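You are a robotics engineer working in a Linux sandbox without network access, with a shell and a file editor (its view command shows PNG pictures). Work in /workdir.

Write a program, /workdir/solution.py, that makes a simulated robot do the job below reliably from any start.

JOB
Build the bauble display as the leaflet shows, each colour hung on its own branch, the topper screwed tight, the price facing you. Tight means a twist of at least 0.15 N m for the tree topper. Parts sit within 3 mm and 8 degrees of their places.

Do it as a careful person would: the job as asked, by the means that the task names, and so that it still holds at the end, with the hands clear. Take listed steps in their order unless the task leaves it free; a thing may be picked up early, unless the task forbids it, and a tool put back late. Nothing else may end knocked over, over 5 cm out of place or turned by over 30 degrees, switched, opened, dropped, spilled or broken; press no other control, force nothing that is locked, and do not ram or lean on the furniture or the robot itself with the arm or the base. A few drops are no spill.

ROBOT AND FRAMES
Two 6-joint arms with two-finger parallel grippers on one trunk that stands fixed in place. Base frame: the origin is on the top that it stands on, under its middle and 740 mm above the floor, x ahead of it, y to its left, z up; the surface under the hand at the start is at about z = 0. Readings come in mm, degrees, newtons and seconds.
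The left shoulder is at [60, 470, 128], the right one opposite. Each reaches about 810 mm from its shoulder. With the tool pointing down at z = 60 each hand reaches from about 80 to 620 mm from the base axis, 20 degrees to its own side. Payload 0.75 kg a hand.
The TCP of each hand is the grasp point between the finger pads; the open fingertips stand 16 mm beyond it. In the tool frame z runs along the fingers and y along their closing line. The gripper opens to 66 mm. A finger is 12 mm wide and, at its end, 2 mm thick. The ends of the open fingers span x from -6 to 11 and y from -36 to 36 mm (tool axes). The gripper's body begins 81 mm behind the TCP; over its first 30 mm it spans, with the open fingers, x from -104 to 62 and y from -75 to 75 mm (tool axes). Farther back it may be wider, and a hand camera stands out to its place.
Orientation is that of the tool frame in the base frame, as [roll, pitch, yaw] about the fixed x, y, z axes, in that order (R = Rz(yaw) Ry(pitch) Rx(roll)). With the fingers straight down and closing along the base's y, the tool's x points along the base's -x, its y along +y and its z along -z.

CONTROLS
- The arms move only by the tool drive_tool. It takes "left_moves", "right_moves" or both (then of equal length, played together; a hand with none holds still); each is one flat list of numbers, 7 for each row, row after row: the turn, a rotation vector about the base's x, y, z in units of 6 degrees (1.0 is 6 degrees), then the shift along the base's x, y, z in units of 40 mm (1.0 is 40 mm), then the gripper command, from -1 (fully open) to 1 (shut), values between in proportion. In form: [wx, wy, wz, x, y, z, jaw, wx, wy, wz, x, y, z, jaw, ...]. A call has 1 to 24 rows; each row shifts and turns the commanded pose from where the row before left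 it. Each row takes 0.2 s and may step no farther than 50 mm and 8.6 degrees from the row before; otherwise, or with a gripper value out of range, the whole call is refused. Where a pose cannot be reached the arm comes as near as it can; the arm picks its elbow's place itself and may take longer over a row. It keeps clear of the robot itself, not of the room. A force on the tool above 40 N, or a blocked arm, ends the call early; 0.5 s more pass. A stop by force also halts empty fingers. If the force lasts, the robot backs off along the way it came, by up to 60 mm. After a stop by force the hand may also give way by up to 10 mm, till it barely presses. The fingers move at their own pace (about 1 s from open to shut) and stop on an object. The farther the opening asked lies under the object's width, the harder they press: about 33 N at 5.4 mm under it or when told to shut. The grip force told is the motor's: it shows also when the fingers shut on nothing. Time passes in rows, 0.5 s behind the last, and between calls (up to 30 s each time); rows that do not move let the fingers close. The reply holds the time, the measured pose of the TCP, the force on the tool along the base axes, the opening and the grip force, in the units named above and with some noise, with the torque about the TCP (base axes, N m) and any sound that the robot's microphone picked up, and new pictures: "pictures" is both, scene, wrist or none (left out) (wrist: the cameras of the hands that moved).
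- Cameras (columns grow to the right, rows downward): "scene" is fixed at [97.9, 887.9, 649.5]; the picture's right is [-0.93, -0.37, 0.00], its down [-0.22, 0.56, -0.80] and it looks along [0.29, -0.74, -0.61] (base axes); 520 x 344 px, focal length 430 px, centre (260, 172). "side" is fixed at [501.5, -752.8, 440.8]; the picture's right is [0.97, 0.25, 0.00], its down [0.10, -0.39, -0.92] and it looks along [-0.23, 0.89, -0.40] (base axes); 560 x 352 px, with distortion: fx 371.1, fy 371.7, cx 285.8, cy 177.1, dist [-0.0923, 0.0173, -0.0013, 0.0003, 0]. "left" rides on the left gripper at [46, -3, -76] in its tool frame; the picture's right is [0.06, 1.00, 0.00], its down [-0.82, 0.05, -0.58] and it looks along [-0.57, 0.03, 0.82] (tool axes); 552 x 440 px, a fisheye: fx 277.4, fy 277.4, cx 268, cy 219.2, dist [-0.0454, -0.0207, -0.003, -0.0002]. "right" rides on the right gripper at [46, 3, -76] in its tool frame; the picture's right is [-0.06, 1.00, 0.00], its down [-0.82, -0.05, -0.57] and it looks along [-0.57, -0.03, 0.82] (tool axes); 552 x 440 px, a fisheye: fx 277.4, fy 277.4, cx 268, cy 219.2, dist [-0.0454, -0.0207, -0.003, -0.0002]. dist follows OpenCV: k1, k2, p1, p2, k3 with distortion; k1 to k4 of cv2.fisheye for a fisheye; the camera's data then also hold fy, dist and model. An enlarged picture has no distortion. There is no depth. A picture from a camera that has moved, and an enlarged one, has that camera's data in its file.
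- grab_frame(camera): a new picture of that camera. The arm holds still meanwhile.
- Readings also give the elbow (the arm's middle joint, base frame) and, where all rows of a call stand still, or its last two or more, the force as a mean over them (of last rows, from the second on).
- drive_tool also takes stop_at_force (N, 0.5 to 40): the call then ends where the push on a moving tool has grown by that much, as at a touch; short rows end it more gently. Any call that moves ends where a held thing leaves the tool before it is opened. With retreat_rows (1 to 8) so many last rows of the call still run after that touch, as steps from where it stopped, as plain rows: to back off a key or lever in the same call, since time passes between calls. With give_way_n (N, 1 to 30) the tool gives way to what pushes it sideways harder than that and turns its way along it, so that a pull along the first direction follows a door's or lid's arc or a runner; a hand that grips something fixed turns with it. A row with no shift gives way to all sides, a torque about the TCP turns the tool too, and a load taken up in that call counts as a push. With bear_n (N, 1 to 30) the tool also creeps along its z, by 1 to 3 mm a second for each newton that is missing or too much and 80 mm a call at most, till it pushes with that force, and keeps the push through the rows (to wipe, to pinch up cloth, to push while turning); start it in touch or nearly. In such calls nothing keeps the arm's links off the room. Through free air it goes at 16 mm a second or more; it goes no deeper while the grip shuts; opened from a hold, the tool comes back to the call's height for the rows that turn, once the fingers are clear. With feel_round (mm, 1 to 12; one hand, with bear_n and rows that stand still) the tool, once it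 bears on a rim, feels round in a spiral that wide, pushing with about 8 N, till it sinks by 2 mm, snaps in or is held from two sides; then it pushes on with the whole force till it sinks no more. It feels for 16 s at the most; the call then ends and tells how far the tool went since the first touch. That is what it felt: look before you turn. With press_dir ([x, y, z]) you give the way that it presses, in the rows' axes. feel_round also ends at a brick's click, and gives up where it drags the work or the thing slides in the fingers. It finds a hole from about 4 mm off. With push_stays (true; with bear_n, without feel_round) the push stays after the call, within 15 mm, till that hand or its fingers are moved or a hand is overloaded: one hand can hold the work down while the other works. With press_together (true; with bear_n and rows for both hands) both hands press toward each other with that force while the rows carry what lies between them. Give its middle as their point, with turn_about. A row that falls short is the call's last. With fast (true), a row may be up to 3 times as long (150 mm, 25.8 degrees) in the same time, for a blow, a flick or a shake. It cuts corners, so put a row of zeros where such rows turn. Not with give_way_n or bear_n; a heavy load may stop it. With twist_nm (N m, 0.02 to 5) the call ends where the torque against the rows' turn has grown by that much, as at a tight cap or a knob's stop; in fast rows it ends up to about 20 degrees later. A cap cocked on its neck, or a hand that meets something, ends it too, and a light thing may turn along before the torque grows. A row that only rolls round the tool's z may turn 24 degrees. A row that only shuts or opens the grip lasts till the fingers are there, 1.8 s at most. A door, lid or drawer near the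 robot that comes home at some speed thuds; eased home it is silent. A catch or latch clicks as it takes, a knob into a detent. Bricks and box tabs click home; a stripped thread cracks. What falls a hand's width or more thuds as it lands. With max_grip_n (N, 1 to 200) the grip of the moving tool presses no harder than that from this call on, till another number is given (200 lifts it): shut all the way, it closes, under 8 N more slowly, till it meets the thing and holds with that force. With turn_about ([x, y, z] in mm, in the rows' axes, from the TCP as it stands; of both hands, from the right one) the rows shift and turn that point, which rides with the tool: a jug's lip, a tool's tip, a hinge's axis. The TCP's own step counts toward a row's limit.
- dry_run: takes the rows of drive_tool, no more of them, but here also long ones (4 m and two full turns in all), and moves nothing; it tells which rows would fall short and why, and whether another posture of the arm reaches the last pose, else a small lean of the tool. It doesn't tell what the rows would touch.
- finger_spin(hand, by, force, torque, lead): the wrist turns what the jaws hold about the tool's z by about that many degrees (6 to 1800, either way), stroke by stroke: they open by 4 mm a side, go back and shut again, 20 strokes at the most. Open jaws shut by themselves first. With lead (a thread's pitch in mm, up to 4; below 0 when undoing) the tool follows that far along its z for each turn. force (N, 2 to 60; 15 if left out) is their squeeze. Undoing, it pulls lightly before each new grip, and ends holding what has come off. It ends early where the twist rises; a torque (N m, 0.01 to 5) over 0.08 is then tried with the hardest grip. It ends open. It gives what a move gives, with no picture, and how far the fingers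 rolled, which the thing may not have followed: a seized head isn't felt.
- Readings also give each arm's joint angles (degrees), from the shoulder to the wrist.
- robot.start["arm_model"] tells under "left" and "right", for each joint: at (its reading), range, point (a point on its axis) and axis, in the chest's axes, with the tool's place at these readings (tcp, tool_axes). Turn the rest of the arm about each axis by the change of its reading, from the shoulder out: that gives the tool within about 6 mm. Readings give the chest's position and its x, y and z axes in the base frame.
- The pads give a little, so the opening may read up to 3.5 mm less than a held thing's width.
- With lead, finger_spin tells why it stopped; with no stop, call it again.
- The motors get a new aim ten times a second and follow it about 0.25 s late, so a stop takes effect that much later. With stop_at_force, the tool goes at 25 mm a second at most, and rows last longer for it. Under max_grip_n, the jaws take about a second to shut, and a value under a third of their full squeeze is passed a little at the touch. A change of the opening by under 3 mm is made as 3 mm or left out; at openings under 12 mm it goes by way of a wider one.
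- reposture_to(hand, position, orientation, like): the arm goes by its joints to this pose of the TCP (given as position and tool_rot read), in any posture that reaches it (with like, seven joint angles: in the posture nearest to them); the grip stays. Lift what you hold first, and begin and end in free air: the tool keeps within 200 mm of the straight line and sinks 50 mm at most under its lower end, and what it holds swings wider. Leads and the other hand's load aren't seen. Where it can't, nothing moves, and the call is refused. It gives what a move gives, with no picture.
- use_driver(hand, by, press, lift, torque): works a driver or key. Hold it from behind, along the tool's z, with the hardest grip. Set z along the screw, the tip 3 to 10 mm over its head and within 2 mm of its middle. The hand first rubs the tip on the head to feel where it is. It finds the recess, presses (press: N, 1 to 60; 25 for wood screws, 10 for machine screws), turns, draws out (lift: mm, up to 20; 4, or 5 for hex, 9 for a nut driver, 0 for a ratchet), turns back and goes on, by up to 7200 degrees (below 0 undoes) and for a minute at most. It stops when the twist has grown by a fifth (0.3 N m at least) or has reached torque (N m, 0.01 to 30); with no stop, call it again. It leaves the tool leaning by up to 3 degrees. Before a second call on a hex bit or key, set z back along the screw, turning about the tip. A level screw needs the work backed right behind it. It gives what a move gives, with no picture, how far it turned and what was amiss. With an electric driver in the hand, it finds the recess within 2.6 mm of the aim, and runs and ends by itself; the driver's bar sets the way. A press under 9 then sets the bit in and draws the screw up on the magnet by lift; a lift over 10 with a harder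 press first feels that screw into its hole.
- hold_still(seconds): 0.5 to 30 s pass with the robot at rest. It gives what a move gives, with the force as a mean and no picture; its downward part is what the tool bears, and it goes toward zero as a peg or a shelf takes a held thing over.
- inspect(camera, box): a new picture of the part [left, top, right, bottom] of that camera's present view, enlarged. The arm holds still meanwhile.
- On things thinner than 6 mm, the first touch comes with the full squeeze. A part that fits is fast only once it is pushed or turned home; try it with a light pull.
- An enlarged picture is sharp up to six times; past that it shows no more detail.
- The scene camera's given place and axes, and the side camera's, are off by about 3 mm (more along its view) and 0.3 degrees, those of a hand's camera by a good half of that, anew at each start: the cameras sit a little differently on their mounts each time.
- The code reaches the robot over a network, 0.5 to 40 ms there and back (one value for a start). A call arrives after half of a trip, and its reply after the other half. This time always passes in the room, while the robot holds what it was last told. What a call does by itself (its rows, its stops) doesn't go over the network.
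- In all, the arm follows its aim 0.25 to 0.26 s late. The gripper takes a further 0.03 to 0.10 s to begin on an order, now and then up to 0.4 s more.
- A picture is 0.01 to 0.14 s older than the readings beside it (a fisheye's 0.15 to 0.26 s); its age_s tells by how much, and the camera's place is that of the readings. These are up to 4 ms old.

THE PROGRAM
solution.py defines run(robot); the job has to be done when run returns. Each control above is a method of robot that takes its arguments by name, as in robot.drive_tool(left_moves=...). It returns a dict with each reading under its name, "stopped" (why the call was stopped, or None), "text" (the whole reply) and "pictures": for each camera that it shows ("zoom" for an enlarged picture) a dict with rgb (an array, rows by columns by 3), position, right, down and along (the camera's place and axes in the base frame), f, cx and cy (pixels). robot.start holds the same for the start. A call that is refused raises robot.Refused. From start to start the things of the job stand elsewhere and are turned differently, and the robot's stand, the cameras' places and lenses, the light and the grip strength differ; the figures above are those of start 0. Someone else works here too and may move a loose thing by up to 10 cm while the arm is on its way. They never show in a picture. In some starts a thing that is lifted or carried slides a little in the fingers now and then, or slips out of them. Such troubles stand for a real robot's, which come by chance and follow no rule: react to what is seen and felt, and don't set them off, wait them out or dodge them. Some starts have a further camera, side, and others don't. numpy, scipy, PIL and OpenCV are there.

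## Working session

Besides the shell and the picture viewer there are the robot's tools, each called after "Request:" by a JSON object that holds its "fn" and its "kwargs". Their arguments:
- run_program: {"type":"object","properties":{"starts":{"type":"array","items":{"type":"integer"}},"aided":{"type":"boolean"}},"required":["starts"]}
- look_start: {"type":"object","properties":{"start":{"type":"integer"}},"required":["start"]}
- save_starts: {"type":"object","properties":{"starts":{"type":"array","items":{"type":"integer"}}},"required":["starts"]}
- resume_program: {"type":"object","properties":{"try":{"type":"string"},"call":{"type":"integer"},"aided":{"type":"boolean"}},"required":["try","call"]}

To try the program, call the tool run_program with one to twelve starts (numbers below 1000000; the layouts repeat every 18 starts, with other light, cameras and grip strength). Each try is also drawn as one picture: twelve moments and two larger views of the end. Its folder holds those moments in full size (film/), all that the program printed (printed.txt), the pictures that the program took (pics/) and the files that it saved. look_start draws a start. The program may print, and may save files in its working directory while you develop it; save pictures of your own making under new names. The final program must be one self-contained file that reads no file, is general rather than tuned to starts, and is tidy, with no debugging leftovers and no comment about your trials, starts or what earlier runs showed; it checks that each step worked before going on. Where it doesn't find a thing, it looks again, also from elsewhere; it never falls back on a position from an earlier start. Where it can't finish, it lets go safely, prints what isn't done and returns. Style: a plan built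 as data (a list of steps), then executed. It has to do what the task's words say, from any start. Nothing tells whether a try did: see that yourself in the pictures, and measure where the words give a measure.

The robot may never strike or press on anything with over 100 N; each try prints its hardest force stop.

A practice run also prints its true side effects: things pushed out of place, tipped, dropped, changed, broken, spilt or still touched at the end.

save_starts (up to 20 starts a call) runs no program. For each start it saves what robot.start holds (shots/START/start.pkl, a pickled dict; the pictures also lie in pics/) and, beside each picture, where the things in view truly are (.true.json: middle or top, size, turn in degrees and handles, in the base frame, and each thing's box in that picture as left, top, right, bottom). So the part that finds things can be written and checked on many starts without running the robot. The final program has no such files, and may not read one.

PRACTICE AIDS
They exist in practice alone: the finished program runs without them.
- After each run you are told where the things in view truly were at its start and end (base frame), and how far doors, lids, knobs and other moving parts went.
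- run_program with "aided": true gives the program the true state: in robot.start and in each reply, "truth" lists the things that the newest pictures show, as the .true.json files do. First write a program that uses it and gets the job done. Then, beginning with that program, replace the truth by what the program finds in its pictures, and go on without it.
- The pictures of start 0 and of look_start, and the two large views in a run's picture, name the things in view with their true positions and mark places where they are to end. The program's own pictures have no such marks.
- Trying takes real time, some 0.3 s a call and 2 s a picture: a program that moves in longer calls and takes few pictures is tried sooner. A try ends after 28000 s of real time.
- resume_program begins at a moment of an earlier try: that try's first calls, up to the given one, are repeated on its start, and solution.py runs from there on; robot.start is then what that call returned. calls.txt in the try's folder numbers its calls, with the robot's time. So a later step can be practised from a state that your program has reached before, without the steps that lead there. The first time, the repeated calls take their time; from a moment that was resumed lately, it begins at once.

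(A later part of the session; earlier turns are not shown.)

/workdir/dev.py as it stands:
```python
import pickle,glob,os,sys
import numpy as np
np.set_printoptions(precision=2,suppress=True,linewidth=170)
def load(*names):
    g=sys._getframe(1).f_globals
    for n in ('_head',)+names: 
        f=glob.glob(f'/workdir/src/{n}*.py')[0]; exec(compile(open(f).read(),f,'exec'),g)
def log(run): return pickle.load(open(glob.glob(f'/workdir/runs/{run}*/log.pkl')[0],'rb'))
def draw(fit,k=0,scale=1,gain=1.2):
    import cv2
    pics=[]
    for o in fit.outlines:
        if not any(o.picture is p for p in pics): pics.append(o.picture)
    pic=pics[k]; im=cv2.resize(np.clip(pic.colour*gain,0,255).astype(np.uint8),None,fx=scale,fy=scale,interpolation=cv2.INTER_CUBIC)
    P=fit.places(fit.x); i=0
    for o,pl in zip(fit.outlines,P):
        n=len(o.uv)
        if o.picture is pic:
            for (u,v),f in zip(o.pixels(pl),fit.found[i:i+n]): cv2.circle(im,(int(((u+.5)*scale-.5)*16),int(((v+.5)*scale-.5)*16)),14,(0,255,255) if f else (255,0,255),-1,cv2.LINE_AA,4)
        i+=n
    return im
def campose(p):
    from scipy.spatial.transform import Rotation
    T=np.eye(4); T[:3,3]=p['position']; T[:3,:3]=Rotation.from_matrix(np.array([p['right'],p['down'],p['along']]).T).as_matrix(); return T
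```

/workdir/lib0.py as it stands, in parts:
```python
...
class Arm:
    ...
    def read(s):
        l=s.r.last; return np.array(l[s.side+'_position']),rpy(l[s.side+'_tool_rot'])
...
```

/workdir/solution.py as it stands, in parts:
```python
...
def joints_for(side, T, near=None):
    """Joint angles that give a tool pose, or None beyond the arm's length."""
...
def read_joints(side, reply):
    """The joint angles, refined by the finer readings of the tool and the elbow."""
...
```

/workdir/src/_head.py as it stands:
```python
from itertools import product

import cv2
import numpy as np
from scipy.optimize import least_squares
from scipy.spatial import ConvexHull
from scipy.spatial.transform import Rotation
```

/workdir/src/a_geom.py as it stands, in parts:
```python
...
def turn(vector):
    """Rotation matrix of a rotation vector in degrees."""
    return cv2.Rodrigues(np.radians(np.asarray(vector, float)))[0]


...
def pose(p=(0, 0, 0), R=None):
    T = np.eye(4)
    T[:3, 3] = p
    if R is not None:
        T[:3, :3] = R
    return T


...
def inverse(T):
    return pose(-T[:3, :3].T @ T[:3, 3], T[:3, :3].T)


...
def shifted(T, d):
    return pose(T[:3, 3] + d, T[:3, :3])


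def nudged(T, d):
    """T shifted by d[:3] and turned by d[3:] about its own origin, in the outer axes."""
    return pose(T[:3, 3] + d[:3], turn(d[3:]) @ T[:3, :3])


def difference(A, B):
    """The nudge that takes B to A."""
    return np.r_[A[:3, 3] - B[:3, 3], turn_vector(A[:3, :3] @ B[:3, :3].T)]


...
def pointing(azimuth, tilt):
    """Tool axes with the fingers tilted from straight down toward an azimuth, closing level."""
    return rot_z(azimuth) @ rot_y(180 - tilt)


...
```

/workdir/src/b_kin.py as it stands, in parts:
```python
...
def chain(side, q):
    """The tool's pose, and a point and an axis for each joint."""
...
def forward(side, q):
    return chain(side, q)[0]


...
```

```bash
cd /workdir; cat > t4.py <<'E'
from dev import *
load('a_','b_')
def tq(s,q):
    tool,pts,axes=chain(s,q)
    m=[(0.8,(pts[1]+pts[2])/2),(0.9,(pts[2]+pts[3])/2),(1.0,tool[:3,3]-120*tool[:3,2])]
    t=np.zeros(6)
    for j in range(6):
        for k,(w,p) in enumerate(m):
            if (k==0 and j>1) or (k==1 and j>3): continue
            t[j]+=np.cross(p-pts[j],[0,0,-w])@axes[j]/300
    return t
blocks={'j':[3]*6,'t':[2,2,2,.3,.3,.3],'B':[1,1,1],'b':[2,.3,.3],'g':[1]*4,'l':[.5]*6,'h':[.3]*6}
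def model(s,q,qp,B,mount,P):
    dq=P['j']+P['l']*np.radians(q)+P['h']*np.sign(q-qp)*(np.abs(q-qp)>.3); dq[1:5]+=P['g']*tq(s,q)[1:5]
    T=forward(s,q+dq)@mount@pose(P['t'][:3],turn(P['t'][3:]))@inverse(mount)
    return B@inverse(nudged(B,np.r_[P['B'][:2],P['b'],P['B'][2]]))@T
for run in ('006_start0','006_start5','006_start13'):
    D=pickle.load(open(f'cal_{run}.pkl','rb'))
    for side in ('left','right'):
        V=[d for d in D if d[1]==side and d[7]>0.75]
        Ls=[np.linalg.cholesky(np.linalg.inv(np.linalg.inv(v[6])+np.diag([.1]*3+[.03]*3)**2)).T for v in V]
        for m in ('jB','jBt','jBtg','jBtb','jBtl','jBth','jBtbglh'):
            sp=np.hstack([blocks[k] for k in m])
            def un(x):
                P={k:np.zeros(len(v)) for k,v in blocks.items()}; i=0
                for k in m: P[k]=x[i:i+len(blocks[k])]; i+=len(blocks[k])
                return P
            def res(x):
                P=un(x); return np.hstack([L@difference(v[5],model(side,v[2],v[3],v[8],v[4],P)) for v,L in zip(V,Ls)]+[x/sp])
            r=least_squares(res,np.zeros(len(sp)),loss='soft_l1',max_nfev=15)
            print(run[4:],side,m.ljust(7),'chi %.2f'%np.sqrt(np.mean(r.fun**2)),r.x if m in('jB','jBt','jBtg','jBth') else '')
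E
python t4.py
```

```text
start0 left jB      chi 6.76 [-1.97  0.5  -0.5   4.51 -3.19 -1.27  9.38 -1.61 -0.29]
start0 left jBt     chi 6.08 [-2.69  0.41 -0.56  4.55 -3.12 -0.49  5.33 -4.58 -1.32  1.18  1.29  1.74  0.39  0.22 -0.4 ]
start0 left jBtg    chi 6.56 [-2.51 -0.71  0.03  4.41 -2.94 -0.76  0.77 -0.16 -0.9  -0.31 -0.4   0.24  0.4   0.34 -0.36  0.22  0.07  1.06 -0.28]
start0 left jBtb    chi 7.03 
start0 left jBtl    chi 5.46 
start0 left jBth    chi 6.62 [-2.54 -0.29 -0.22  4.46 -2.65 -0.78  0.5   0.13 -0.95 -0.37 -0.34  0.24  0.54  0.38 -0.31  0.06  0.08  0.01 -0.07  0.07  0.15]
start0 left jBtbglh chi 5.65 
start0 right jB      chi 1.32 [-0.53  0.13 -0.35  0.3   2.31 -1.66 -0.49 -1.33 -0.39]
start0 right jBt     chi 1.31 [-0.45  0.23 -0.41  0.28  2.33 -0.91 -0.27 -0.37 -0.48 -0.19  0.39 -0.07 -0.08  0.27 -0.6 ]
start0 right jBtg    chi 1.07 [-0.47 -0.21 -0.02  0.29  2.3  -1.13 -1.   -1.87 -0.49  0.03  1.45 -0.82 -0.01  0.12 -0.48  0.13 -0.09  0.25  0.52]
start0 right jBtb    chi 1.00 
start0 right jBtl    chi 1.02 
start0 right jBth    chi 1.08 [-0.51  0.17 -0.27  0.26  2.37 -1.52 -0.97 -2.21 -0.44  0.48  1.48 -1.29  0.   -0.05 -0.2   0.    0.03 -0.   -0.01 -0.01 -0.02]
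start0 right jBtbglh chi 0.89 
start5 left jB      chi 1.96 [ 0.43 -0.03  0.08 -1.65 -1.23 -1.16  3.02 -2.88 -0.24]
start5 left jBt     chi 0.98 [ 0.39 -0.03 -0.14 -1.63 -1.07 -1.09  3.53 -2.64 -0.37  0.63  1.14  1.57  0.32  0.09  0.03]
start5 left jBtg    chi 0.97 [ 0.37  0.14 -1.05 -1.62 -1.04 -1.78  3.82 -3.15 -0.46  1.32  1.52  1.88  0.39 -0.35  0.65 -0.03  0.54 -0.47 -0.27]
start5 left jBtb    chi 0.94 
start5 left jBtl    chi 1.15 
start5 left jBth    chi 0.96 [ 0.4  -0.03 -0.14 -1.63 -1.07 -1.68  3.6  -2.57 -0.36  1.13  1.15  1.64  0.32 -0.25  0.51 -0.    0.01  0.   -0.01 -0.01  0.  ]
start5 left jBtbglh chi 0.98 
start5 right jB      chi 2.05 [ 0.41  0.15 -0.1  -0.28 -0.73  0.09  0.6   3.05  0.11]
start5 right jBt     chi 1.32 [ 0.32  0.33 -0.36 -0.23 -0.35  0.22  0.27  0.61 -0.18  2.38 -0.04 -2.36 -0.07 -0.34 -0.21]
start5 right jBtg    chi 1.25 [ 0.3  -0.   -0.53 -0.24 -0.44  0.26  0.06  0.15 -0.25  2.81  0.33 -2.23  0.04 -0.33 -0.21  0.08  0.24 -0.3  -0.08]
start5 right jBtb    chi 1.24 
start5 right jBtl    chi 1.21 
start5 right jBth    chi 1.23 [ 0.26  0.29 -0.33 -0.22 -0.35  0.25  0.21  0.44 -0.24  2.97 -0.08 -2.26 -0.07 -0.33 -0.24  0.    0.01 -0.   -0.02 -0.03 -0.02]
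start5 right jBtbglh chi 1.02 
start13 left jB      chi 2.26 [-0.29  0.17 -0.7   0.28 -0.13  0.66  0.38 -0.31 -0.24]
start13 left jBt     chi 0.66 [-0.38  0.25 -0.71  0.29 -0.21  0.8   2.19 -1.25 -0.46  2.05  0.91  1.72  0.02 -0.03 -0.05]
start13 left jBtg    chi 0.61 [-0.39  0.25 -0.93  0.3  -0.19  0.82  2.34 -1.31 -0.45  2.03  1.04  1.96  0.01 -0.01 -0.07  0.02  0.12  0.36  0.47]
start13 left jBtb    chi 0.62 
start13 left jBtl    chi 0.58 
start13 left jBth    chi 0.62 [-0.4   0.25 -0.72  0.3  -0.19  0.79  2.15 -1.26 -0.47  2.07  0.82  1.72  0.01 -0.03 -0.04 -0.    0.   -0.   -0.01 -0.01 -0.01]
start13 left jBtbglh chi 0.53 
start13 right jB      chi 2.80 [-0.3   0.12  0.25  1.46 -0.05  0.77  0.65  6.55 -0.1 ]
start13 right jBt     chi 1.23 [-0.61  0.11  0.32  1.39  0.27  0.92  0.12  0.32 -0.55  2.83  0.98 -5.54  0.01 -0.16 -0.15]
start13 right jBtg    chi 1.21 [-0.59 -0.02  0.1   1.37  0.22  0.86  0.15  0.36 -0.51  2.4   0.63 -5.27  0.12 -0.14 -0.05  0.02  0.16 -0.54 -0.23]
start13 right jBtb    chi 0.98 
start13 right jBtl    chi 1.07 
start13 right jBth    chi 1.33 [-0.55 -0.08  0.52  1.38  0.16  0.87  0.09  0.22 -0.54  2.25  0.98 -4.93  0.05 -0.2  -0.06 -0.01  0.   -0.02 -0.01 -0.02 -0.02]
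start13 right jBtbglh chi 0.91 
```

```bash
cd /workdir; cat > t5.py <<'E'
exec(open('t4.py').read().split("for run in")[0])
for run,side in (('006_start0','left'),):
        D=pickle.load(open(f'cal_{run}.pkl','rb'))
        V=[d for d in D if d[1]==side and d[7]>0.75]
        Ls=[np.linalg.cholesky(np.linalg.inv(np.linalg.inv(v[6])+np.diag([.1]*3+[.03]*3)**2)).T for v in V]
        for m in ('jBt',):
            sp=np.hstack([blocks[k] for k in m])
            def un(x):
                P={k:np.zeros(len(v)) for k,v in blocks.items()}; i=0
                for k in m: P[k]=x[i:i+len(blocks[k])]; i+=len(blocks[k])
                return P
            def res(x):
                P=un(x); return np.hstack([L@difference(v[5],model(side,v[2],v[3],v[8],v[4],P)) for v,L in zip(V,Ls)]+[x/sp])
            r=least_squares(res,np.zeros(len(sp)),loss='soft_l1',max_nfev=50)
            print(r.x)
            P=un(r.x)
            for k,v in enumerate(V): print(v[0],v[2].round(0),round(v[7],2),difference(v[5],model(side,v[2],v[3],v[8],v[4],P)),np.linalg.norm(r.fun[6*k:6*k+6]).round(1))
E
python t5.py; ls runs
```

```text
[-2.18  0.48 -0.54  4.57 -3.2  -0.95  9.26 -1.51 -0.79  2.23  2.28  1.61  0.46 -0.02 -0.03]
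5 [-67. -47. 124.   5.  88. -20.] 0.94 [ 1.23  0.71  3.88 -0.19  0.75 -0.03] 8.3
7 [-76.   3.  77.  15.  97. -73.] 0.96 [ 1.96  1.11  0.16 -0.03  0.48  0.09] 7.6
9 [ -63.   29.   41.    1.  110. -106.] 0.95 [ 1.83  0.33  0.89  0.13  0.47 -0.01] 9.0
11 [-72.  32.  37.  17. 111. -88.] 0.93 [ 1.92  0.62  0.83 -0.06  0.54  0.09] 5.3
14 [-71.  34.  36.  17. 112. -88.] 0.92 [ 1.78  0.51  1.06 -0.07  0.48  0.11] 4.6
17 [-72.  33.  36.  17. 112. -88.] 0.93 [ 1.68  0.74  0.89 -0.03  0.48  0.12] 4.8
19 [-69.  -9.  87.  -0. 103. -43.] 0.91 [ 1.93  0.86  0.92 -0.06  0.39  0.07] 6.7
21 [-73.   3.  67.  15. 105. -70.] 0.96 [ 2.57  1.01  0.09 -0.06  0.56  0.09] 7.2
23 [-32.  -9.  95. -11.  85.  41.] 0.88 [ 0.18 -0.16 -0.34 -0.03  0.05 -0.07] 1.6
25 [ 11.   7.  93. -44.  93. 105.] 0.94 [-0.3  -1.75 -0.01  0.57  0.03 -0.22] 10.3
28 [ 11.   9.  92. -44.  93. 106.] 0.95 [-0.17 -1.54  0.4   0.34  0.1  -0.22] 6.2
31 [ 11.   7.  93. -44.  93. 105.] 0.93 [-0.14 -1.5   0.24  0.33  0.07 -0.16] 5.1
33 [-11. -24.  94.  -1. 113.  81.] 0.94 [ 0.88 -1.66  0.7   0.04  0.06  0.05] 5.5
35 [ -4. -50. 111. -19.  95.  32.] 0.95 [ 1.37 -2.71  0.77 -0.07 -0.55 -0.1 ] 20.7
37 [-20. -38. 103.  -1. 115.  55.] 0.95 [ 1.21 -1.03  1.89 -0.05  0.    0.02] 9.5
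39 [-41.  -4.  77.  -1. 108.  15.] 0.83 [ 0.91 -0.31 -0.36  0.04  0.11 -0.05] 3.0
42 [-40.  -2.  75.  -1. 108.  15.] 0.82 [ 0.63 -0.58 -0.09  0.06  0.09 -0.02] 1.7
45 [-41.  -4.  76.  -1. 107.  15.] 0.81 [ 0.75 -0.38 -0.52 -0.03  0.15 -0.05] 3.3
47 [-22.  18.  44.  -0. 120. 120.] 0.98 [ 0.6  -0.99  0.51  0.17  0.23 -0.13] 6.4
49 [-86. -19. 100.  15.  98. -84.] 0.95 [ 2.5   0.81 -0.02  0.05  0.55  0.16] 11.4
51 [  0.   8.  88. -30.  89.  98.] 0.97 [-0.9  -0.56  0.86  0.35  0.06 -0.08] 6.9
53 [  1. -34. 127. -31.  85.  85.] 0.91 [ 0.32 -0.15  0.31  0.22 -0.03 -0.06] 2.7
56 [  1. -35. 128. -30.  85.  85.] 0.94 [ 0.54 -0.18  1.05  0.25 -0.04  0.01] 3.7
59 [  1. -36. 129. -31.  85.  85.] 0.97 [ 0.81 -0.49  0.07  0.11  0.01 -0.05] 2.3
61 [ 15. -39. 121. -31.  97.  81.] 0.94 [ 0.63 -2.13  0.47  0.41 -0.07 -0.  ] 5.0
63 [ -6.  11.  66. -31. 112. 100.] 0.96 [-0.61 -1.12  1.56  0.46  0.02 -0.14] 6.7
65 [ 40. -66. 149. -46. 105.  93.] 0.97 [ 0.19  0.1   0.09  0.68  0.35 -0.04] 17.3
67 [-46.   4.  64.  -1. 112. -20.] 0.82 [ 0.8  -0.27 -0.43  0.05  0.14 -0.03] 1.8
70 [-46.   6.  63.  -1. 112. -21.] 0.78 [ 0.91 -0.54 -0.5   0.11  0.11 -0.02] 2.2
73 [-46.   4.  64.  -1. 112. -21.] 0.8 [ 0.67 -0.78 -1.1   0.02  0.15  0.04] 4.4
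75 [-24. -28.  97.  -5.  97.  17.] 0.91 [ 0.23 -1.98  0.4   0.08 -0.16 -0.03] 8.3
77 [-25. -17.  97.  -1. 101.  43.] 0.96 [ 0.31 -1.18  2.03  0.2   0.02 -0.02] 5.2
79 [  5. -36. 107. -31. 104.  74.] 0.93 [ 0.74 -2.21  0.17  0.31 -0.1  -0.04] 4.3
81 [-16. -26. 107. -14.  90.  55.] 0.95 [ 0.32 -0.54 -0.28 -0.06 -0.02 -0.02] 2.7
84 [-16. -25. 107. -13.  91.  55.] 0.94 [ 0.23 -1.04  0.48  0.07 -0.06 -0.03] 4.0
87 [-16. -26. 108. -13.  90.  55.] 0.93 [ 0.14 -0.75 -0.36 -0.02 -0.07 -0.02] 2.9
89 [-28.  -5.  76.  -1. 110.  65.] 0.96 [-0.05 -0.25 -0.25 -0.26 -0.   -0.  ] 6.9
91 [ 61. -76. 150. -32. 113.  94.] 0.97 [-0.93 -9.31  0.3  -0.54  1.62 -1.9 ] 83.4
002_start13
003_start13
004_start13
005_start0
006_start0
006_start13
006_start5
```

```bash
cd /workdir; sed -n '/^def run/,$p' solution.py; cat > t6.py <<'E'
from dev import *
load('a_','b_')
exec(open('t4.py').read().split("blocks=")[0].split("load('a_','b_')")[1])
for run in ('006_start0','006_start5','006_start13'):
    L=log(run)
    for s in ('left','right'):
        q=read_joints(s,L[0][2]); aim=forward(s,q); rows=[]
        for n,k,r in L[1:]:
            if n!='drive_tool' or s+'_moves' not in k: continue
            M=np.array(k[s+'_moves']).reshape(-1,7); qs=[joints_for(s,aim,q)]
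            for m in M:
                aim=nudged(aim,np.r_[m[3:6]*40,m[:3]*6]); qs.append(joints_for(s,aim,qs[-1]))
            qn=read_joints(s,r); qs=np.array(qs); v=(qs[-1]-qs[max(-3,-len(qs))])
            if np.abs(M[-1,:6]).max()==0: rows.append((qs[-1]-qn,np.sign(qn-q)*(np.abs(qn-q)>.3),tq(s,qn),v))
            q=qn
        lag,sg,g,v=[np.array(x) for x in zip(*rows)]
        for j in range(6):
            ok=sg[:,j]!=0; A=np.c_[np.ones(len(lag)),sg[:,j],g[:,j],sg[:,j]*np.abs(g[:,j])][ok]
            x=np.linalg.solve(A.T@A+np.eye(4)*.01,A.T@lag[ok,j]); print(run[4:],s,j+1,ok.sum(),x,'res %.2f'%np.std(lag[ok,j]-A@x),'g range',g[:,j].min().round(2),g[:,j].max().round(2))
E
python t6.py
```

```text
def run(robot):
    robot=Rec(robot); rng=np.random.default_rng(1)
    try:
        b=[t for t in robot.start['truth'] if t['name']=='marble base'][0]
        B=upright(*b['centre'][:2],0,b['yaw']); pts=carry(B,np.vstack([rectangle(65,65,0),rectangle(65,65,30),[[0,0,283]]]))
        post=Rod(B[:3,3],B[:3,3]+[0,0,283],5)
        skin=np.vstack([block((-30,-75,-100),(62,75,16)).skin(20),block((-104,-30,-200),(30,30,-100)).skin(20)])
        def ok(side,q):
            T,P,_=chain(side,q); S=carry(T,skin)
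            return post.distance(S).min()>45 and S[:,2].min()>105 and post.distance(along_edges(P[2:3],P[3:4],20)[0]).min()>80 and S[:,0].max()<560 and np.hypot(S[:,0],S[:,1]).min()>110
        arms={s:A0(robot,s) for s in ('left','right')}
        arms['right'].line(pose((260,-260,230),pointing(20,10)))
        L=arms['left']; L.line(shifted(L.aim,[0,25,0]));L.line(pose((260,300,300),pointing(-10,10)))
        for side in ('left','right'):
            A=arms[side]; n=0; tries=0
            while n<26 and tries<30000:
                tries+=1
                p=rng.uniform([130,0,130],[500,430,340]) if side=='left' else rng.uniform([180,-300,130],[500,50,320])
                az=heading(B[:3,3]-p)+rng.uniform(-30,30); tilt=rng.choice([0,0,15,30,30,45]);
                T=pose(p,pointing(az,tilt)); q=joints_for(side,T)
                if not within_limits(q) or abs(q[4])<25: continue
                c=A.cam(T); v=unit(pts-c['position'])
                if (v@c['along']).min()<np.cos(np.radians(40)): continue
                uv=proj0(c,pts)
                if uv[:,0].min()<150 or uv[:,0].max()>390: continue
                q0=A.q()
                if not all(ok(side,q0+(q-q0)*t) for t in np.linspace(0.1,1,12)): continue
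                A.goq(q,rest=2); A.zoom(pts); n+=1
                if n%4==0:
                    for j in range(2):
                        A.goq(q+(1-2*j)*np.array([2,2,-2,4,4,4.])); A.goq(q,rest=2); A.zoom(pts)
            print(side,n,tries)
            if side=='left': A.line(shifted(A.aim,[0,0,0])); 
            if side=='left':
                for k in range(3000):
                    q=joints_for(side,pose(rng.uniform([200,330,250],[330,430,340]),pointing(-20,10)))
                    if all(ok(side,A.q()+(q-A.q())*t) for t in np.linspace(0.1,1,12)): A.goq(q); break
    finally: save()
start0 left 1 54 [-1.21 -0.48  0.    0.  ] res 2.52 g range 0.0 0.0
start0 left 2 46 [-0.54  0.53 -0.16  0.14] res 0.56 g range -0.78 3.0
start0 left 3 52 [ 1.61 -2.68 -0.56  2.19] res 0.72 g range 1.27 1.49
start0 left 4 51 [ 0.45  0.19  3.04 -0.69] res 0.73 g range -0.08 0.19
start0 left 5 54 [-1.6  -0.08  7.16  4.39] res 1.51 g range -0.07 0.11
start0 left 6 53 [-0.68  0.16  0.   -0.  ] res 1.61 g range -0.0 0.0
start0 right 1 51 [0.71 0.2  0.   0.  ] res 0.21 g range 0.0 0.0
start0 right 2 37 [ 0.87  0.61 -0.98  0.12] res 0.44 g range 1.04 3.17
start0 right 3 50 [12.62 -3.53 -7.48  2.59] res 0.55 g range 1.38 1.62
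start0 right 4 51 [-1.59  0.16 -4.21  1.85] res 0.37 g range -0.19 0.02
start0 right 5 51 [-2.59  0.09  8.96  2.15] res 0.59 g range -0.04 0.17
start0 right 6 51 [0.42 0.35 0.   0.  ] res 0.84 g range -0.0 0.0
start5 left 1 51 [-0.58  0.02  0.    0.  ] res 0.90 g range 0.0 0.0
start5 left 2 45 [-0.28  0.5  -0.45  0.2 ] res 0.59 g range -0.15 2.97
start5 left 3 51 [ 8.86 -3.47 -5.55  2.76] res 0.71 g range 1.27 1.57
start5 left 4 49 [0.45 0.11 4.81 1.3 ] res 0.76 g range -0.08 0.18
start5 left 5 52 [-1.51  0.11  3.01  0.54] res 0.91 g range -0.05 0.13
start5 left 6 53 [-0.23  0.27 -0.    0.  ] res 0.88 g range -0.0 0.0
start5 right 1 50 [0.79 0.09 0.   0.  ] res 0.31 g range 0.0 0.0
start5 right 2 41 [ 0.78  0.82 -0.96 -0.01] res 0.71 g range 0.89 2.91
start5 right 3 50 [ 19.58  -0.78 -11.92   0.87] res 0.80 g range 1.35 1.62
start5 right 4 51 [-1.6   0.16 -2.19  0.5 ] res 0.50 g range -0.19 0.04
start5 right 5 51 [-2.72 -0.02 11.45  4.61] res 0.80 g range -0.0 0.18
start5 right 6 51 [ 0.51  0.34  0.   -0.  ] res 1.12 g range -0.0 0.0
start13 left 1 53 [-0.42  0.19  0.    0.  ] res 0.84 g range 0.0 0.0
start13 left 2 47 [ 0.5   0.72 -0.84  0.09] res 0.57 g range -0.12 2.89
start13 left 3 52 [ 8.48 -1.18 -5.16  1.04] res 0.61 g range 1.35 1.59
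start13 left 4 50 [0.68 0.27 6.55 0.03] res 0.50 g range -0.19 0.13
start13 left 5 53 [-1.45  0.16  4.19  0.72] res 0.70 g range -0.01 0.14
start13 left 6 53 [-0.45  0.22 -0.   -0.  ] res 0.74 g range -0.0 0.0
start13 right 1 50 [0.79 0.1  0.   0.  ] res 0.46 g range 0.0 0.0
start13 right 2 39 [ 0.44  0.46 -0.55  0.19] res 0.59 g range 0.31 2.92
start13 right 3 50 [10.99 -2.53 -6.76  2.08] res 0.68 g range 1.38 1.59
start13 right 4 51 [-1.12  0.15  0.45 -0.1 ] res 0.63 g range -0.2 0.11
start13 right 5 50 [-2.72  0.32 14.72  1.8 ] res 0.72 g range -0.02 0.14
start13 right 6 51 [0.7  0.24 0.   0.  ] res 0.88 g range -0.0 0.0
```

```bash
cd /workdir; cat > t6.py <<'E'
from dev import *
load('a_','b_')
for run in ('006_start13',):
    L=log(run)
    for s in ('right',):
        q=read_joints(s,L[0][2]); aim=forward(s,q); rows=[]; print(L[0][2][s+'_position'],L[0][2][s+'_tool_rot'])
        for n,k,r in L[1:]:
            if n!='drive_tool' or s+'_moves' not in k: continue
            M=np.array(k[s+'_moves']).reshape(-1,7); qs=[joints_for(s,aim,q)]
            for m in M:
                aim=nudged(aim,np.r_[m[3:6]*40,m[:3]*6]); qs.append(joints_for(s,aim,qs[-1]))
            qn=read_joints(s,r); qs=np.array(qs); v=(qs[-1]-qs[max(-3,-len(qs))])
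            rows.append(1)
            if len(rows)<30: print(len(M),qn.round(0),(qn-q).round(0),qs[-1]-qn,difference(aim,forward(s,qn)).round(1))
            q=qn
print(L[1][2]['text'])
E
python t6.py; cat runs/006_start13/printed.txt | head
```

```text
[346.8, -71.1, 222.6] [-179.2, -0.6, -179.9]
7 [ 50. -18. 108.  -4.  82.  30.] [ -5. -49.  61.  -4. -22. -24.] [ 0.3  -0.39  1.54 -0.65 -1.37  0.22] [-0.3 -1.4 -6.  -0.2 -0.6  0.2]
14 [ 20.  14.  73.  30.  88. -78.] [ -30.   33.  -35.   35.    7. -108.] [ 0.57 -0.47  0.99 -0.82 -2.38 -0.55] [ 2.8  2.9 -2.5 -0.1 -2.  -0.2]
9 [54. 12. 67.  1. 89.  0.] [ 35.  -2.  -6. -29.   0.  79.] [ 0.72 -1.56  0.23 -1.43 -1.02  0.85] [-1.3 -0.5 11.9  1.2 -2.3 -0.4]
6 [ 36. -10. 104.  20.  63. -39.] [-18. -22.  37.  19. -25. -40.] [ 1.04 -1.34  1.18 -1.63 -1.9   1.12] [-2.1 -0.1  2.  -0.  -2.  -0.4]
10 [ 76.  15.  68. -23.  78.  51.] [ 40.  25. -36. -43.  15.  90.] [-0.17  1.01 -0.93 -0.33  0.27  0.28] [ 3.4  2.7 -2.8 -0.3 -0.2 -0.6]
2 [ 78.  17.  66. -20.  82.  55.] [ 2.  2. -2.  3.  4.  4.] [-0.22  1.16 -1.11  0.44  0.24  0.19] [ 1.4  4.1 -4.  -0.1  0.5 -0.4]
3 [ 76.  17.  67. -23.  78.  51.] [-2. -0.  1. -3. -3. -4.] [-0.38 -0.83  0.29 -0.17 -0.38  0.18] [ 3.2 -2.8  6.   0.9 -0.3 -0.4]
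2 [ 74.  15.  69. -26.  74.  47.] [-2. -2.  2. -3. -4. -4.] [-0.21 -1.19  0.28 -0.89 -0.08  0.32] [ 3.2 -5.  10.1  0.9 -1.  -0.5]
3 [ 76.  15.  68. -23.  78.  51.] [ 2.  0. -1.  3.  4.  4.] [-0.12  0.79 -0.93  0.23  0.32  0.48] [ 1.1  2.7 -1.7  0.1  0.4 -0.6]
10 [ 54.   6.  81.   6.  80. -21.] [-22.  -9.  13.  30.   2. -72.] [ 0.59 -1.9   1.89 -1.16 -1.32  0.56] [-3.5 -4.1  3.6  0.4 -1.6 -0.1]
8 [ 54. -42. 115.   1.  77.   0.] [  0. -48.  34.  -6.  -3.  21.] [ 1.5  -0.82  2.07 -2.04 -1.33  2.07] [-0.2 -1.9 -8.4 -0.5 -0.8 -0.9]
8 [67. -4. 91. -2. 78. 10.] [ 13.  38. -24.  -2.   1.   9.] [ 0.79  0.88  0.02 -1.14 -0.91  0.94] [ 0.5  5.2 -5.1 -0.3 -0.9 -0.1]
9 [ 19. -16. 126.  32.  68. -86.] [-49. -12.  34.  34. -11. -96.] [ 1.11 -0.89  1.74 -0.13 -3.31  0.05] [-0.3  2.5 -5.  -0.  -2.1 -0.6]
2 [ 20. -16. 125.  36.  71. -83.] [ 1.  1. -1.  4.  4.  3.] [ 1.61  0.36  0.46 -0.11 -3.04  0.76] [ 3.   6.8 -4.9 -0.2 -1.4 -0.7]
3 [ 19. -16. 126.  32.  68. -86.] [-1. -1.  1. -4. -4. -3.] [ 0.98 -0.88  1.31 -0.31 -3.21  0.14] [ 1.8  2.1 -3.1 -0.1 -2.4 -0.6]
2 [ 17. -19. 128.  29.  64. -91.] [-2. -2.  2. -4. -4. -4.] [ 1.09 -0.76  1.34 -0.38 -3.47  0.61] [ 2.5  2.4 -3.2 -0.1 -2.4 -0.9]
3 [ 19. -18. 127.  32.  67. -86.] [ 2.  1. -1.  4.  3.  4.] [ 0.95  0.44  0.15  0.01 -2.34  0.2 ] [ 4.6  4.6 -2.7  0.1 -1.3 -0.4]
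6 [ 11.   1.  94.  31.  88. -92.] [ -7.  19. -33.  -1.  21.  -6.] [ 0.53 -1.28  1.54 -0.72 -2.45 -0.28] [-0.3  0.8 -1.5 -0.4 -2.1 -0.4]
8 [ 14. -25. 138.  49.  48. -79.] [  3. -26.  44.  18. -39.  13.] [ 1.25 -0.78  1.24 -0.2  -2.8   0.43] [-0.7  0.8 -3.  -0.5 -1.3 -0.9]
9 [ 43. -31. 115.   4.  82.  -9.] [ 29.  -7. -22. -46.  34.  70.] [ 1.2  -0.61  1.01 -1.78 -1.44  1.42] [ 1.1 -0.4 -2.6 -0.3 -1.7 -0.4]
8 [ 55.  -1. 102.  16.  53. -30.] [ 12.  31. -13.  12. -29. -21.] [ 1.    0.62 -0.5  -1.54 -1.49  1.15] [ 1.4  6.9 -0.3  0.3 -1.5 -0.1]
3 [ 57.   1. 100.  20.  56. -27.] [ 2.  2. -2.  4.  3.  3.] [ 1.08  0.64 -0.43 -1.58 -0.93  1.79] [-0.6  5.3 -2.5 -0.3 -0.8 -0.5]
4 [ 55.   1. 101.  16.  54. -30.] [-2. -0.  1. -4. -3. -3.] [ 0.75 -1.06  0.96 -1.87 -2.07  1.25] [ 0.6  0.2  3.5  0.7 -2.2 -0.5]
3 [ 54.  -1. 102.  12.  50. -34.] [-2. -2.  2. -4. -4. -4.] [ 0.35 -1.08  1.22 -1.58 -2.2   1.12] [ 1.9 -1.3  3.   0.9 -2.  -0.7]
4 [ 55.  -1. 102.  16.  53. -31.] [ 1.  0. -1.  4.  3.  3.] [ 1.02  0.79 -0.02 -1.78 -1.69  1.82] [ 1.2  5.6 -4.7 -0.2 -1.1 -0.6]
6 [ 66. -16. 101.  -5.  67.  13.] [ 12. -15.  -1. -21.  14.  43.] [ 0.82 -0.6  -0.37 -1.64 -0.17  1.48] [-0.1  0.1  7.3  0.8 -1.4 -0.6]
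5 [ 55. -26. 103.   8.  74. -15.] [-11. -10.   3.  14.   7. -28.] [ 1.02 -1.18  1.56 -1.57 -0.94  1.22] [-2.6 -3.4 -3.3 -0.2 -1.  -0.5]
5 [ 41. -22. 112.  17.  65. -35.] [-15.   3.   8.   9.  -8. -20.] [ 0.79 -0.13  1.46 -1.3  -1.86  0.98] [ 0.5  0.1 -7.6 -0.5 -0.7 -0.6]
7 [ 21.   6.  67.  14.  99. -51.] [-20.  28. -45.  -4.  34. -16.] [ 0.76 -0.56  2.04 -1.45 -2.66 -0.07] [ 2.8  1.8 -6.9 -0.7 -1.5 -0.2]
clock: 2.0
left_position: [362.8, 209.1, 225.5]
left_tool_rot: [179.5, -0.5, -179.9]
left_contact_force: [1.1, 0.5, 0.4]
left_ft_torque: [0.1, 0.07, 0.02]
left_grip_width: 65.9
left_grip_force: 0.1
left_joint angles: [40.7, 8.3, 0.0, 80.0, 0.0, 92.4, 40.8]
left_elbow: [138.1, 403.0, 416.0]
right_position: [260.3, -258.6, 236.0]
right_tool_rot: [179.6, 9.5, -160.3]
right_contact_force: [5.7, 9.5, 7.4]
right_ft_torque: [-0.19, 0.29, -0.07]
right_grip_width: 65.9
right_grip_force: 0.0
right_joint angles: [49.5, -18.5, 0.0, 108.2, -4.4, 81.9, 30.0]
right_elbow: [34.8, -499.0, 431.0]
right joints allow a turn about the tool's z of: [140.0, -200.0]
chest position: [-0.2, 0.1, 127.9]
chest axes: [[1.0, 0.0, 0.0], [0.0, 1.0, 0.0], [0.0, 0.0, 1.0]]
left 26 137
right 26 104
```

```bash
cd /workdir; cat > t6.py <<'E'
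from dev import *
load('a_','b_')
exec(open('t4.py').read().split("blocks=")[0].split("load('a_','b_')")[1])
def lev(s,q):
    tool,pts,axes=chain(s,q); W=[pts[2]-pts[1],pts[3]-pts[2],tool[:3,3]-pts[3]]
    return np.array([[np.cross(w,[0,0,-1])@a/300 for w in W] for a in axes])
for run in ('006_start0','006_start5','006_start13'):
    L=log(run)
    for s in ('left','right'):
        q0=read_joints(s,L[0][2]); q=q0; T0=forward(s,q); D=np.eye(4); rows=[]
        for n,k,r in L[1:]:
            if n!='drive_tool' or s+'_moves' not in k: continue
            M=np.array(k[s+'_moves']).reshape(-1,7); Ds=[D]
            for m in M: D=nudged(D,np.r_[m[3:6]*40,m[:3]*6]); Ds.append(D)
            qn=read_joints(s,r)
            if np.abs(M[-1,:6]).max()==0: rows.append((D,qn,np.sign(qn-q)*(np.abs(qn-q)>(.5 if len(M)<5 else 6)),lev(s,qn)))
            q=qn
        sg=np.array([r[2] for r in rows]); G=np.array([r[3] for r in rows])
        def lags(x):
            A=pose(T0[:3,3]+x[:3],turn(x[3:6])@pointing(0,0))
            return np.array([joints_for(s,pose(A[:3,3]+D[:3,3],D[:3,:3]@A[:3,:3]),qn)-qn for D,qn,_,_ in rows])
        def parts(x):
            l=lags(x); g=np.c_[0*G[:,0,0],G[:,1]@x[6:9],G[:,2,1:]@x[9:11],G[:,3,2]*x[11],G[:,4,2]*x[12],0*G[:,0,0]]
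            return (l+g-sg*x[13:19])*(sg!=0),l,g
        r=least_squares(lambda x:parts(x)[0].ravel(),np.zeros(19),loss='soft_l1',f_scale=.15)
        e,l,g=parts(r.x)
        print(run[4:],s,'init',r.x[:6],'grav',r.x[6:13],'fric',r.x[13:],'\n    mad',np.array([1.5*np.median(np.abs(e[sg[:,j]!=0,j])) for j in range(6)]),'startlag',joints_for(s,pose(T0[:3,3]+r.x[:3],turn(r.x[3:6])@pointing(0,0)),q0)-q0, 'p0',(T0[:3,3]+r.x[:3]).round(1))
E
python t6.py
```

```text
start0 left init [-0.12  1.46  7.14 -0.33 -0.27  0.14] grav [ 1.24  0.59  0.42  0.43 -0.21  0.3   0.45] fric [0.09 0.84 0.5  0.16 0.24 0.25] 
    mad [0.26 0.32 0.32 0.14 0.3  0.27] startlag [ 0.13 -0.76 -0.37 -0.03  0.01  0.08] p0 [313.5 167.  284.9]
start0 right init [-0.71 -1.55 10.06  0.36 -0.32 -0.03] grav [ 0.94  1.03 -0.01  0.07  0.29  0.74  0.85] fric [0.19 1.02 0.45 0.22 0.19 0.25] 
    mad [0.13 0.17 0.33 0.16 0.26 0.22] startlag [-0.03 -1.21 -0.04 -0.03 -0.1   0.1 ] p0 [339.7 -99.1 234. ]
start5 left init [-0.7   0.48  6.55 -0.33 -0.21  0.04] grav [ 1.29  0.65  0.3   0.3   0.67  0.28 -0.02] fric [0.12 0.84 0.53 0.18 0.25 0.15] 
    mad [0.14 0.19 0.14 0.14 0.18 0.17] startlag [ 0.03 -0.73 -0.3  -0.13 -0.03 -0.08] p0 [311.3 169.3 266.9]
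start5 right init [ 0.3  -0.39 10.89  0.43 -0.36  0.07] grav [0.92 0.66 0.27 0.36 0.15 1.05 1.05] fric [0.12 0.89 0.52 0.16 0.23 0.24] 
    mad [0.11 0.19 0.24 0.2  0.21 0.24] startlag [-0.04 -0.94 -0.54 -0.05 -0.09  0.02] p0 [348.7 -64.7 233.5]
start13 left init [-0.7   0.11  7.16 -0.26 -0.23  0.12] grav [ 1.21  0.59  1.04  0.4  -0.29  0.2   0.62] fric [0.22 0.79 0.46 0.16 0.19 0.12] 
    mad [0.37 0.3  0.24 0.22 0.23 0.43] startlag [-0.03 -0.82 -0.28 -0.05  0.02 -0.08] p0 [362.1 209.2 232.6]
start13 right init [-1.34 -2.44  9.78  0.22 -0.22  0.18] grav [ 0.81  0.67  1.08  0.42 -1.1   0.44  0.42] fric [0.15 0.81 0.44 0.16 0.24 0.21] 
    mad [0.24 0.19 0.39 0.18 0.43 0.26] startlag [-0.01 -1.58  0.73 -0.07 -0.48 -0.06] p0 [345.5 -73.6 232.4]
```

```bash
cd /workdir
cat >> src/b_kin.py <<'E'


FRICTION = np.array([0.15, 0.85, 0.48, 0.17, 0.22, 0.2])
SOFTNESS = np.array([[0, 0, 0], [1.1, 0.68, 0.4], [0, 0.33, 0.2], [0, 0, 0.4], [0, 0, 0.5], [0, 0, 0]]) / 300


def sag(side, q):
    """Degrees by which each joint hangs off its command under the arm's weight."""
    tool, points, axes = chain(side, q)
    links = np.array([points[2] - points[1], points[3] - points[2], tool[:3, 3] - points[3]])
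    return (SOFTNESS * (axes @ np.cross(links, [0, 0, -1]).T)).sum(1)
E
cat > exp_common.py <<'E'

import pickle
LOG=[]
class Rec:
    def __init__(s,robot): s.r=robot; s.start=robot.start; s.Refused=robot.Refused; s.last=robot.start; LOG.append(('start',{},robot.start))
    def __getattr__(s,n):
        def f(**k):
            r=getattr(s.r,n)(**k); LOG.append((n,k,r))
            if 'left_position' in r: s.last=r
            return r
        return f
def save(): pickle.dump(LOG,open('log.pkl','wb'))
np.set_printoptions(precision=2,suppress=True,linewidth=170)
E
cat > e1.py <<'E'
class A:
    def __init__(s,robot,side):
        s.r=robot; s.side=side; s.jaw=-1; q=s.q(); s.cmd=q-sag(side,q); s.aim=forward(side,s.cmd); s.trim=np.zeros(6)
    def q(s): return read_joints(s.side,s.r.last)
    def send(s,cmds,rest=1,**k):
        rows=[]
        for c in cmds:
            T=forward(s.side,c); d=difference(T,s.aim); s.aim=T; s.cmd=c; rows.append([*(d[3:]/6),*(d[:3]/40),s.jaw])
        rows+=[[0]*6+[s.jaw]]*rest
        for i in range(0,len(rows),24):
            r=s.r.drive_tool(**{s.side+'_moves':[float(x) for row in rows[i:i+24] for x in row]},**k)
            if r['stopped']: print('stopped',r['stopped']); break
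        return r
    def go(s,q,stride=30,ease=True,**k):
        q0=s.q(); d=difference(forward(s.side,q),forward(s.side,q0)); n=int(np.ceil(max(np.linalg.norm(d[:3])/stride*1.2,np.abs(q-q0).max()/stride*7,1)))
        ts=list(np.arange(1,n+1)/n)
        if ease: ts=ts[:-1]+[1-.5/n,1-.2/n,1-.06/n,1]
        sg=np.sign(q-q0)
        return s.send([q0+(q-q0)*t-sag(s.side,q0+(q-q0)*t)+FRICTION*sg+s.trim for t in ts],**k)
def run(robot):
    robot=Rec(robot); rng=np.random.default_rng(1)
    try:
        L=A(robot,'left'); T=forward('left',L.q())
        L.go(joints_for('left',shifted(T,[0,0,330-T[2,3]])))
        home=pose((330,330,290),pointing(-50,45)); qh=joints_for('left',home); L.go(qh)
        for size,stride,ease in ((30,25,True),(30,25,False),(30,8,False),(8,8,True),(8,3,False),(2,3,False),(2,3,True)):
            E=[];S=[]
            for i in range(8):
                q=joints_for('left',nudged(home,rng.uniform(-1,1,6)*size*[1,1,1,.15,.15,.15][0]*np.array([1,1,1,.15,.15,.15]))); q0=L.q(); L.go(q,stride,ease); E.append(L.q()-q); S.append(np.sign(q-q0))
            E=np.array(E);S=np.array(S); print(size,stride,ease,'over',(E*S).mean(0),'bias',E.mean(0),'sd',E.std(0))
        for j in (0,1,2,3,4):
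            L.go(qh); out=[]
            for sg in (1,-1):
                c=L.cmd.copy(); q0=L.q(); c=q0-sag('left',q0); c[j]+=sg*FRICTION[j]*.6
                for i in range(9):
                    c=c.copy(); c[j]+=sg*(0.05 if j not in (1,2) else .1); L.send([c],rest=0); out.append(L.q()[j]-q0[j])
            print(j+1,np.array(out))
        for w in (-1,0.2,1):
            L.jaw=w; L.send([],rest=5); print(robot.last['left_grip_width']); robot.inspect(camera='left',box=[120,100,420,400] if w==-1 else [190,130,350,290])
        L.jaw=1
        low=pose((230,150,40),pointing(-60,20))
        L.go(joints_for('left',shifted(low,[0,0,200]))); L.go(joints_for('left',low)); print('lag',L.cmd-L.q())
        r=L.go(joints_for('left',shifted(low,[0,0,-50])),stride=4,stop_at_force=12); print(r['left_position'],r['left_contact_force'],r['text'][:0])
        q=L.q(); L.aim=forward('left',q-sag('left',q))
        for k in range(4):
            q=joints_for('left',nudged(low,np.array([10,10,50,3,3,3.])+(-1)**k*np.array([15,15,20,3,3,3.]))); L.go(q,8,False); print('after',difference(forward('left',L.q()),forward('left',q)),L.q()-q)
    finally: save()
E
cat src/_head.py src/a_geom.py src/b_kin.py exp_common.py e1.py > solution.py; python -c "
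import json,glob
for t in json.load(open(glob.glob('shots/13/pics/*scene.true.json')[0] if glob.glob('shots/13/pics/*scene.true.json') else glob.glob('shots/13/*scene*.true.json')[0])): print(t['name'],t['centre'],end='; ')"
```

```text
Traceback (most recent call last):
  File "<string>", line 3, in <module>
    for t in json.load(open(glob.glob('shots/13/pics/*scene.true.json')[0] if glob.glob('shots/13/pics/*scene.true.json') else glob.glob('shots/13/*scene*.true.json')[0])): print(t['name'],t['centre'],end='; ')
                                                                                                                                                                                   ~^^^^^^^^
TypeError: string indices must be integers, not 'str'
```

```bash
cd /workdir; ls shots/13 shots/13/pics; python -c "
import json,glob
d=json.load(open(glob.glob('shots/13/**/*scene.true.json',recursive=True)[0])); print(d.keys())
for k,v in d.items():
  if isinstance(v,list):
    for t in v: print(t['name'][:9],t['centre'][:2],end='; ')"
```

```text
shots/13:
pics
start.pkl

shots/13/pics:
000_left.json
000_left.png
000_left.true.json
000_right.json
000_right.png
000_right.true.json
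000_scene.json
000_scene.png
000_scene.true.json
000_side.json
000_side.png
000_side.true.json
dict_keys(['time_s', 'things'])
marble ba [406.0, 141.0]; long slee [428.0, 24.0]; longest b [305.0, -213.0]; hooked ba [309.0, 472.0]; hooked ba [365.0, 409.0]; hooked ba [362.0, 349.0]; hooked ba [489.0, 461.0]; short sle [176.0, 220.0]; long bran [381.0, -150.0]; hooked ba [302.0, 352.0]; hooked ba [429.0, 465.0]; short sle [286.0, 179.0]; short bra [343.0, -100.0]; hooked ba [369.0, 469.0]; hooked ba [422.0, 345.0]; short sle [344.0, 279.0]; 
```

Request:
{"fn": "run_program", "kwargs": {"starts": [13]}}

```text
start 13: the program ran to its end; ended at 236 s after 168 calls; force stops 0; side effects: none; picture: runs/007_start13/film.png
truly, at the start (base frame, mm): marble base middle [406.0, 141.0, 141.0], turned -72.0 degrees; long sleeve middle [428.0, 24.0, 38.0], turned -89.0 degrees; longest branch middle [305.0, -213.0, 7.0], turned 5.0 degrees; hooked bauble middle [309.0, 472.0, 47.0], turned -94.0 degrees; hooked bauble middle [365.0, 409.0, 47.0], turned -94.0 degrees; hooked bauble middle [362.0, 349.0, 47.0], turned -94.0 degrees; hooked bauble middle [489.0, 461.0, 47.0], turned -94.0 degrees; short sleeve middle [176.0, 220.0, 18.0], turned -85.0 degrees; long branch middle [381.0, -150.0, 7.0], turned 3.0 degrees; hooked bauble middle [302.0, 352.0, 47.0], turned -94.0 degrees; hooked bauble middle [429.0, 465.0, 47.0], turned -94.0 degrees; short sleeve middle [286.0, 179.0, 18.0], turned -94.0 degrees; short branch middle [343.0, -100.0, 7.0], turned -1.0 degrees; hooked bauble middle [369.0, 469.0, 47.0], turned -94.0 degrees; hooked bauble middle [422.0, 345.0, 47.0], turned -94.0 degrees; short sleeve middle [344.0, 279.0, 18.0],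 turned -126.0 degrees
truly, at the end (base frame, mm): marble base middle [406.0, 141.0, 141.0], turned -72.0 degrees; long sleeve middle [428.0, 24.0, 38.0], turned -89.0 degrees; longest branch middle [305.0, -213.0, 7.0], turned 5.0 degrees; hooked bauble middle [309.0, 472.0, 47.0], turned -94.0 degrees; hooked bauble middle [365.0, 409.0, 47.0], turned -94.0 degrees; hooked bauble middle [362.0, 349.0, 47.0], turned -94.0 degrees; hooked bauble middle [489.0, 461.0, 47.0], turned -94.0 degrees; short sleeve middle [176.0, 220.0, 18.0], turned -85.0 degrees; long branch middle [381.0, -150.0, 7.0], turned 3.0 degrees; hooked bauble middle [302.0, 352.0, 47.0], turned -94.0 degrees; hooked bauble middle [429.0, 465.0, 47.0], turned -94.0 degrees; short sleeve middle [286.0, 179.0, 18.0], turned -94.0 degrees; short branch middle [343.0, -100.0, 7.0], turned -1.0 degrees; hooked bauble middle [369.0, 469.0, 47.0], turned -94.0 degrees; hooked bauble middle [422.0, 345.0, 47.0], turned -94.0 degrees; short sleeve middle [344.0, 279.0, 18.0], turned -126.0 degrees
30 25 True over [-0.07  0.11 -0.04 -0.08 -0.03  0.  ] bias [-0.32  0.1   0.25  0.36 -0.51 -0.28] sd [0.23 0.2  0.15 0.28 0.23 0.31]
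30 25 False over [-0.19  0.1   0.08 -0.08 -0.1   0.02] bias [-0.36  0.12  0.27  0.32 -0.47 -0.15] sd [0.56 0.18 0.15 0.47 0.36 0.6 ]
30 8 False over [-0.18 -0.02 -0.12 -0.01 -0.09 -0.03] bias [-0.25  0.09  0.17  0.35 -0.38 -0.22] sd [0.19 0.12 0.12 0.23 0.24 0.3 ]
8 8 True over [ 0.06  0.14 -0.12  0.03 -0.17 -0.08] bias [-0.42  0.17  0.2   0.43 -0.55 -0.14] sd [0.22 0.22 0.2  0.28 0.2  0.4 ]
8 3 False over [-0.1   0.   -0.04 -0.12 -0.1  -0.12] bias [-0.46  0.04  0.33  0.42 -0.64 -0.3 ] sd [0.19 0.16 0.2  0.21 0.2  0.3 ]
2 3 False over [-0.12  0.1  -0.15 -0.21 -0.36  0.05] bias [-0.62 -0.03  0.29  0.47 -0.59 -0.56] sd [0.13 0.14 0.19 0.17 0.18 0.3 ]
2 3 True over [-0.17  0.15 -0.09 -0.06 -0.18 -0.05] bias [-0.21  0.    0.24  0.26 -0.25 -0.14] sd [0.15 0.18 0.13 0.24 0.17 0.28]
1 [-0.17 -0.19 -0.19 -0.19 -0.08 -0.06 -0.06 -0.06 -0.04 -0.46 -0.49 -0.49 -0.49 -0.7  -0.9  -0.9  -0.99 -1.  ]
2 [ 0.01  0.05  0.12  0.13  0.18  0.28  0.59  0.59  0.75 -0.01 -0.03 -0.03 -0.02 -0.02 -0.19 -0.3  -0.43 -0.59]
3 [ 0.49  0.55  0.71  0.78  0.76  0.76  0.86  1.04  1.05 -0.01 -0.    0.   -0.1  -0.09 -0.22 -0.31 -0.43 -0.4 ]
4 [ 0.28  0.28  0.28  0.33  0.2   0.2   0.2   0.14  0.73 -0.01 -0.01 -0.01  0.01  0.01  0.01 -0.3  -0.31 -0.31]
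5 [-0.05 -0.05 -0.05 -0.04 -0.04 -0.04 -0.04 -0.04 -0.04 -0.17 -0.22 -0.22 -0.91 -0.87 -0.79 -0.79 -0.79 -0.79]
65.9
25.9
0.0
lag [ 0.01 -0.19  0.13 -0.46 -0.14  0.8 ]
stopped stopped in row 10 (left hand): the force on the tool changed by as much as was asked; the commanded pose now lies on the row's line, as far along as the tool got
[232.0, 149.0, 17.9] [-0.1, 0.0, -1.5] 
after [-3.87  3.06 -3.34  0.92  0.41 -0.69] [-0.3  -0.    0.56  0.12  0.44  0.33]
after [-2.3   3.28 -1.61  1.05  0.02 -0.25] [-0.35 -0.08  0.22  0.72  0.83 -0.51]
after [-3.86  2.27 -2.73  0.8   0.4  -0.52] [-0.36  0.01  0.44  0.11  0.45  0.11]
after [-1.89  1.81 -2.4   0.8   0.21 -0.35] [-0.2   0.2   0.1   0.15  0.51  0.09]
```

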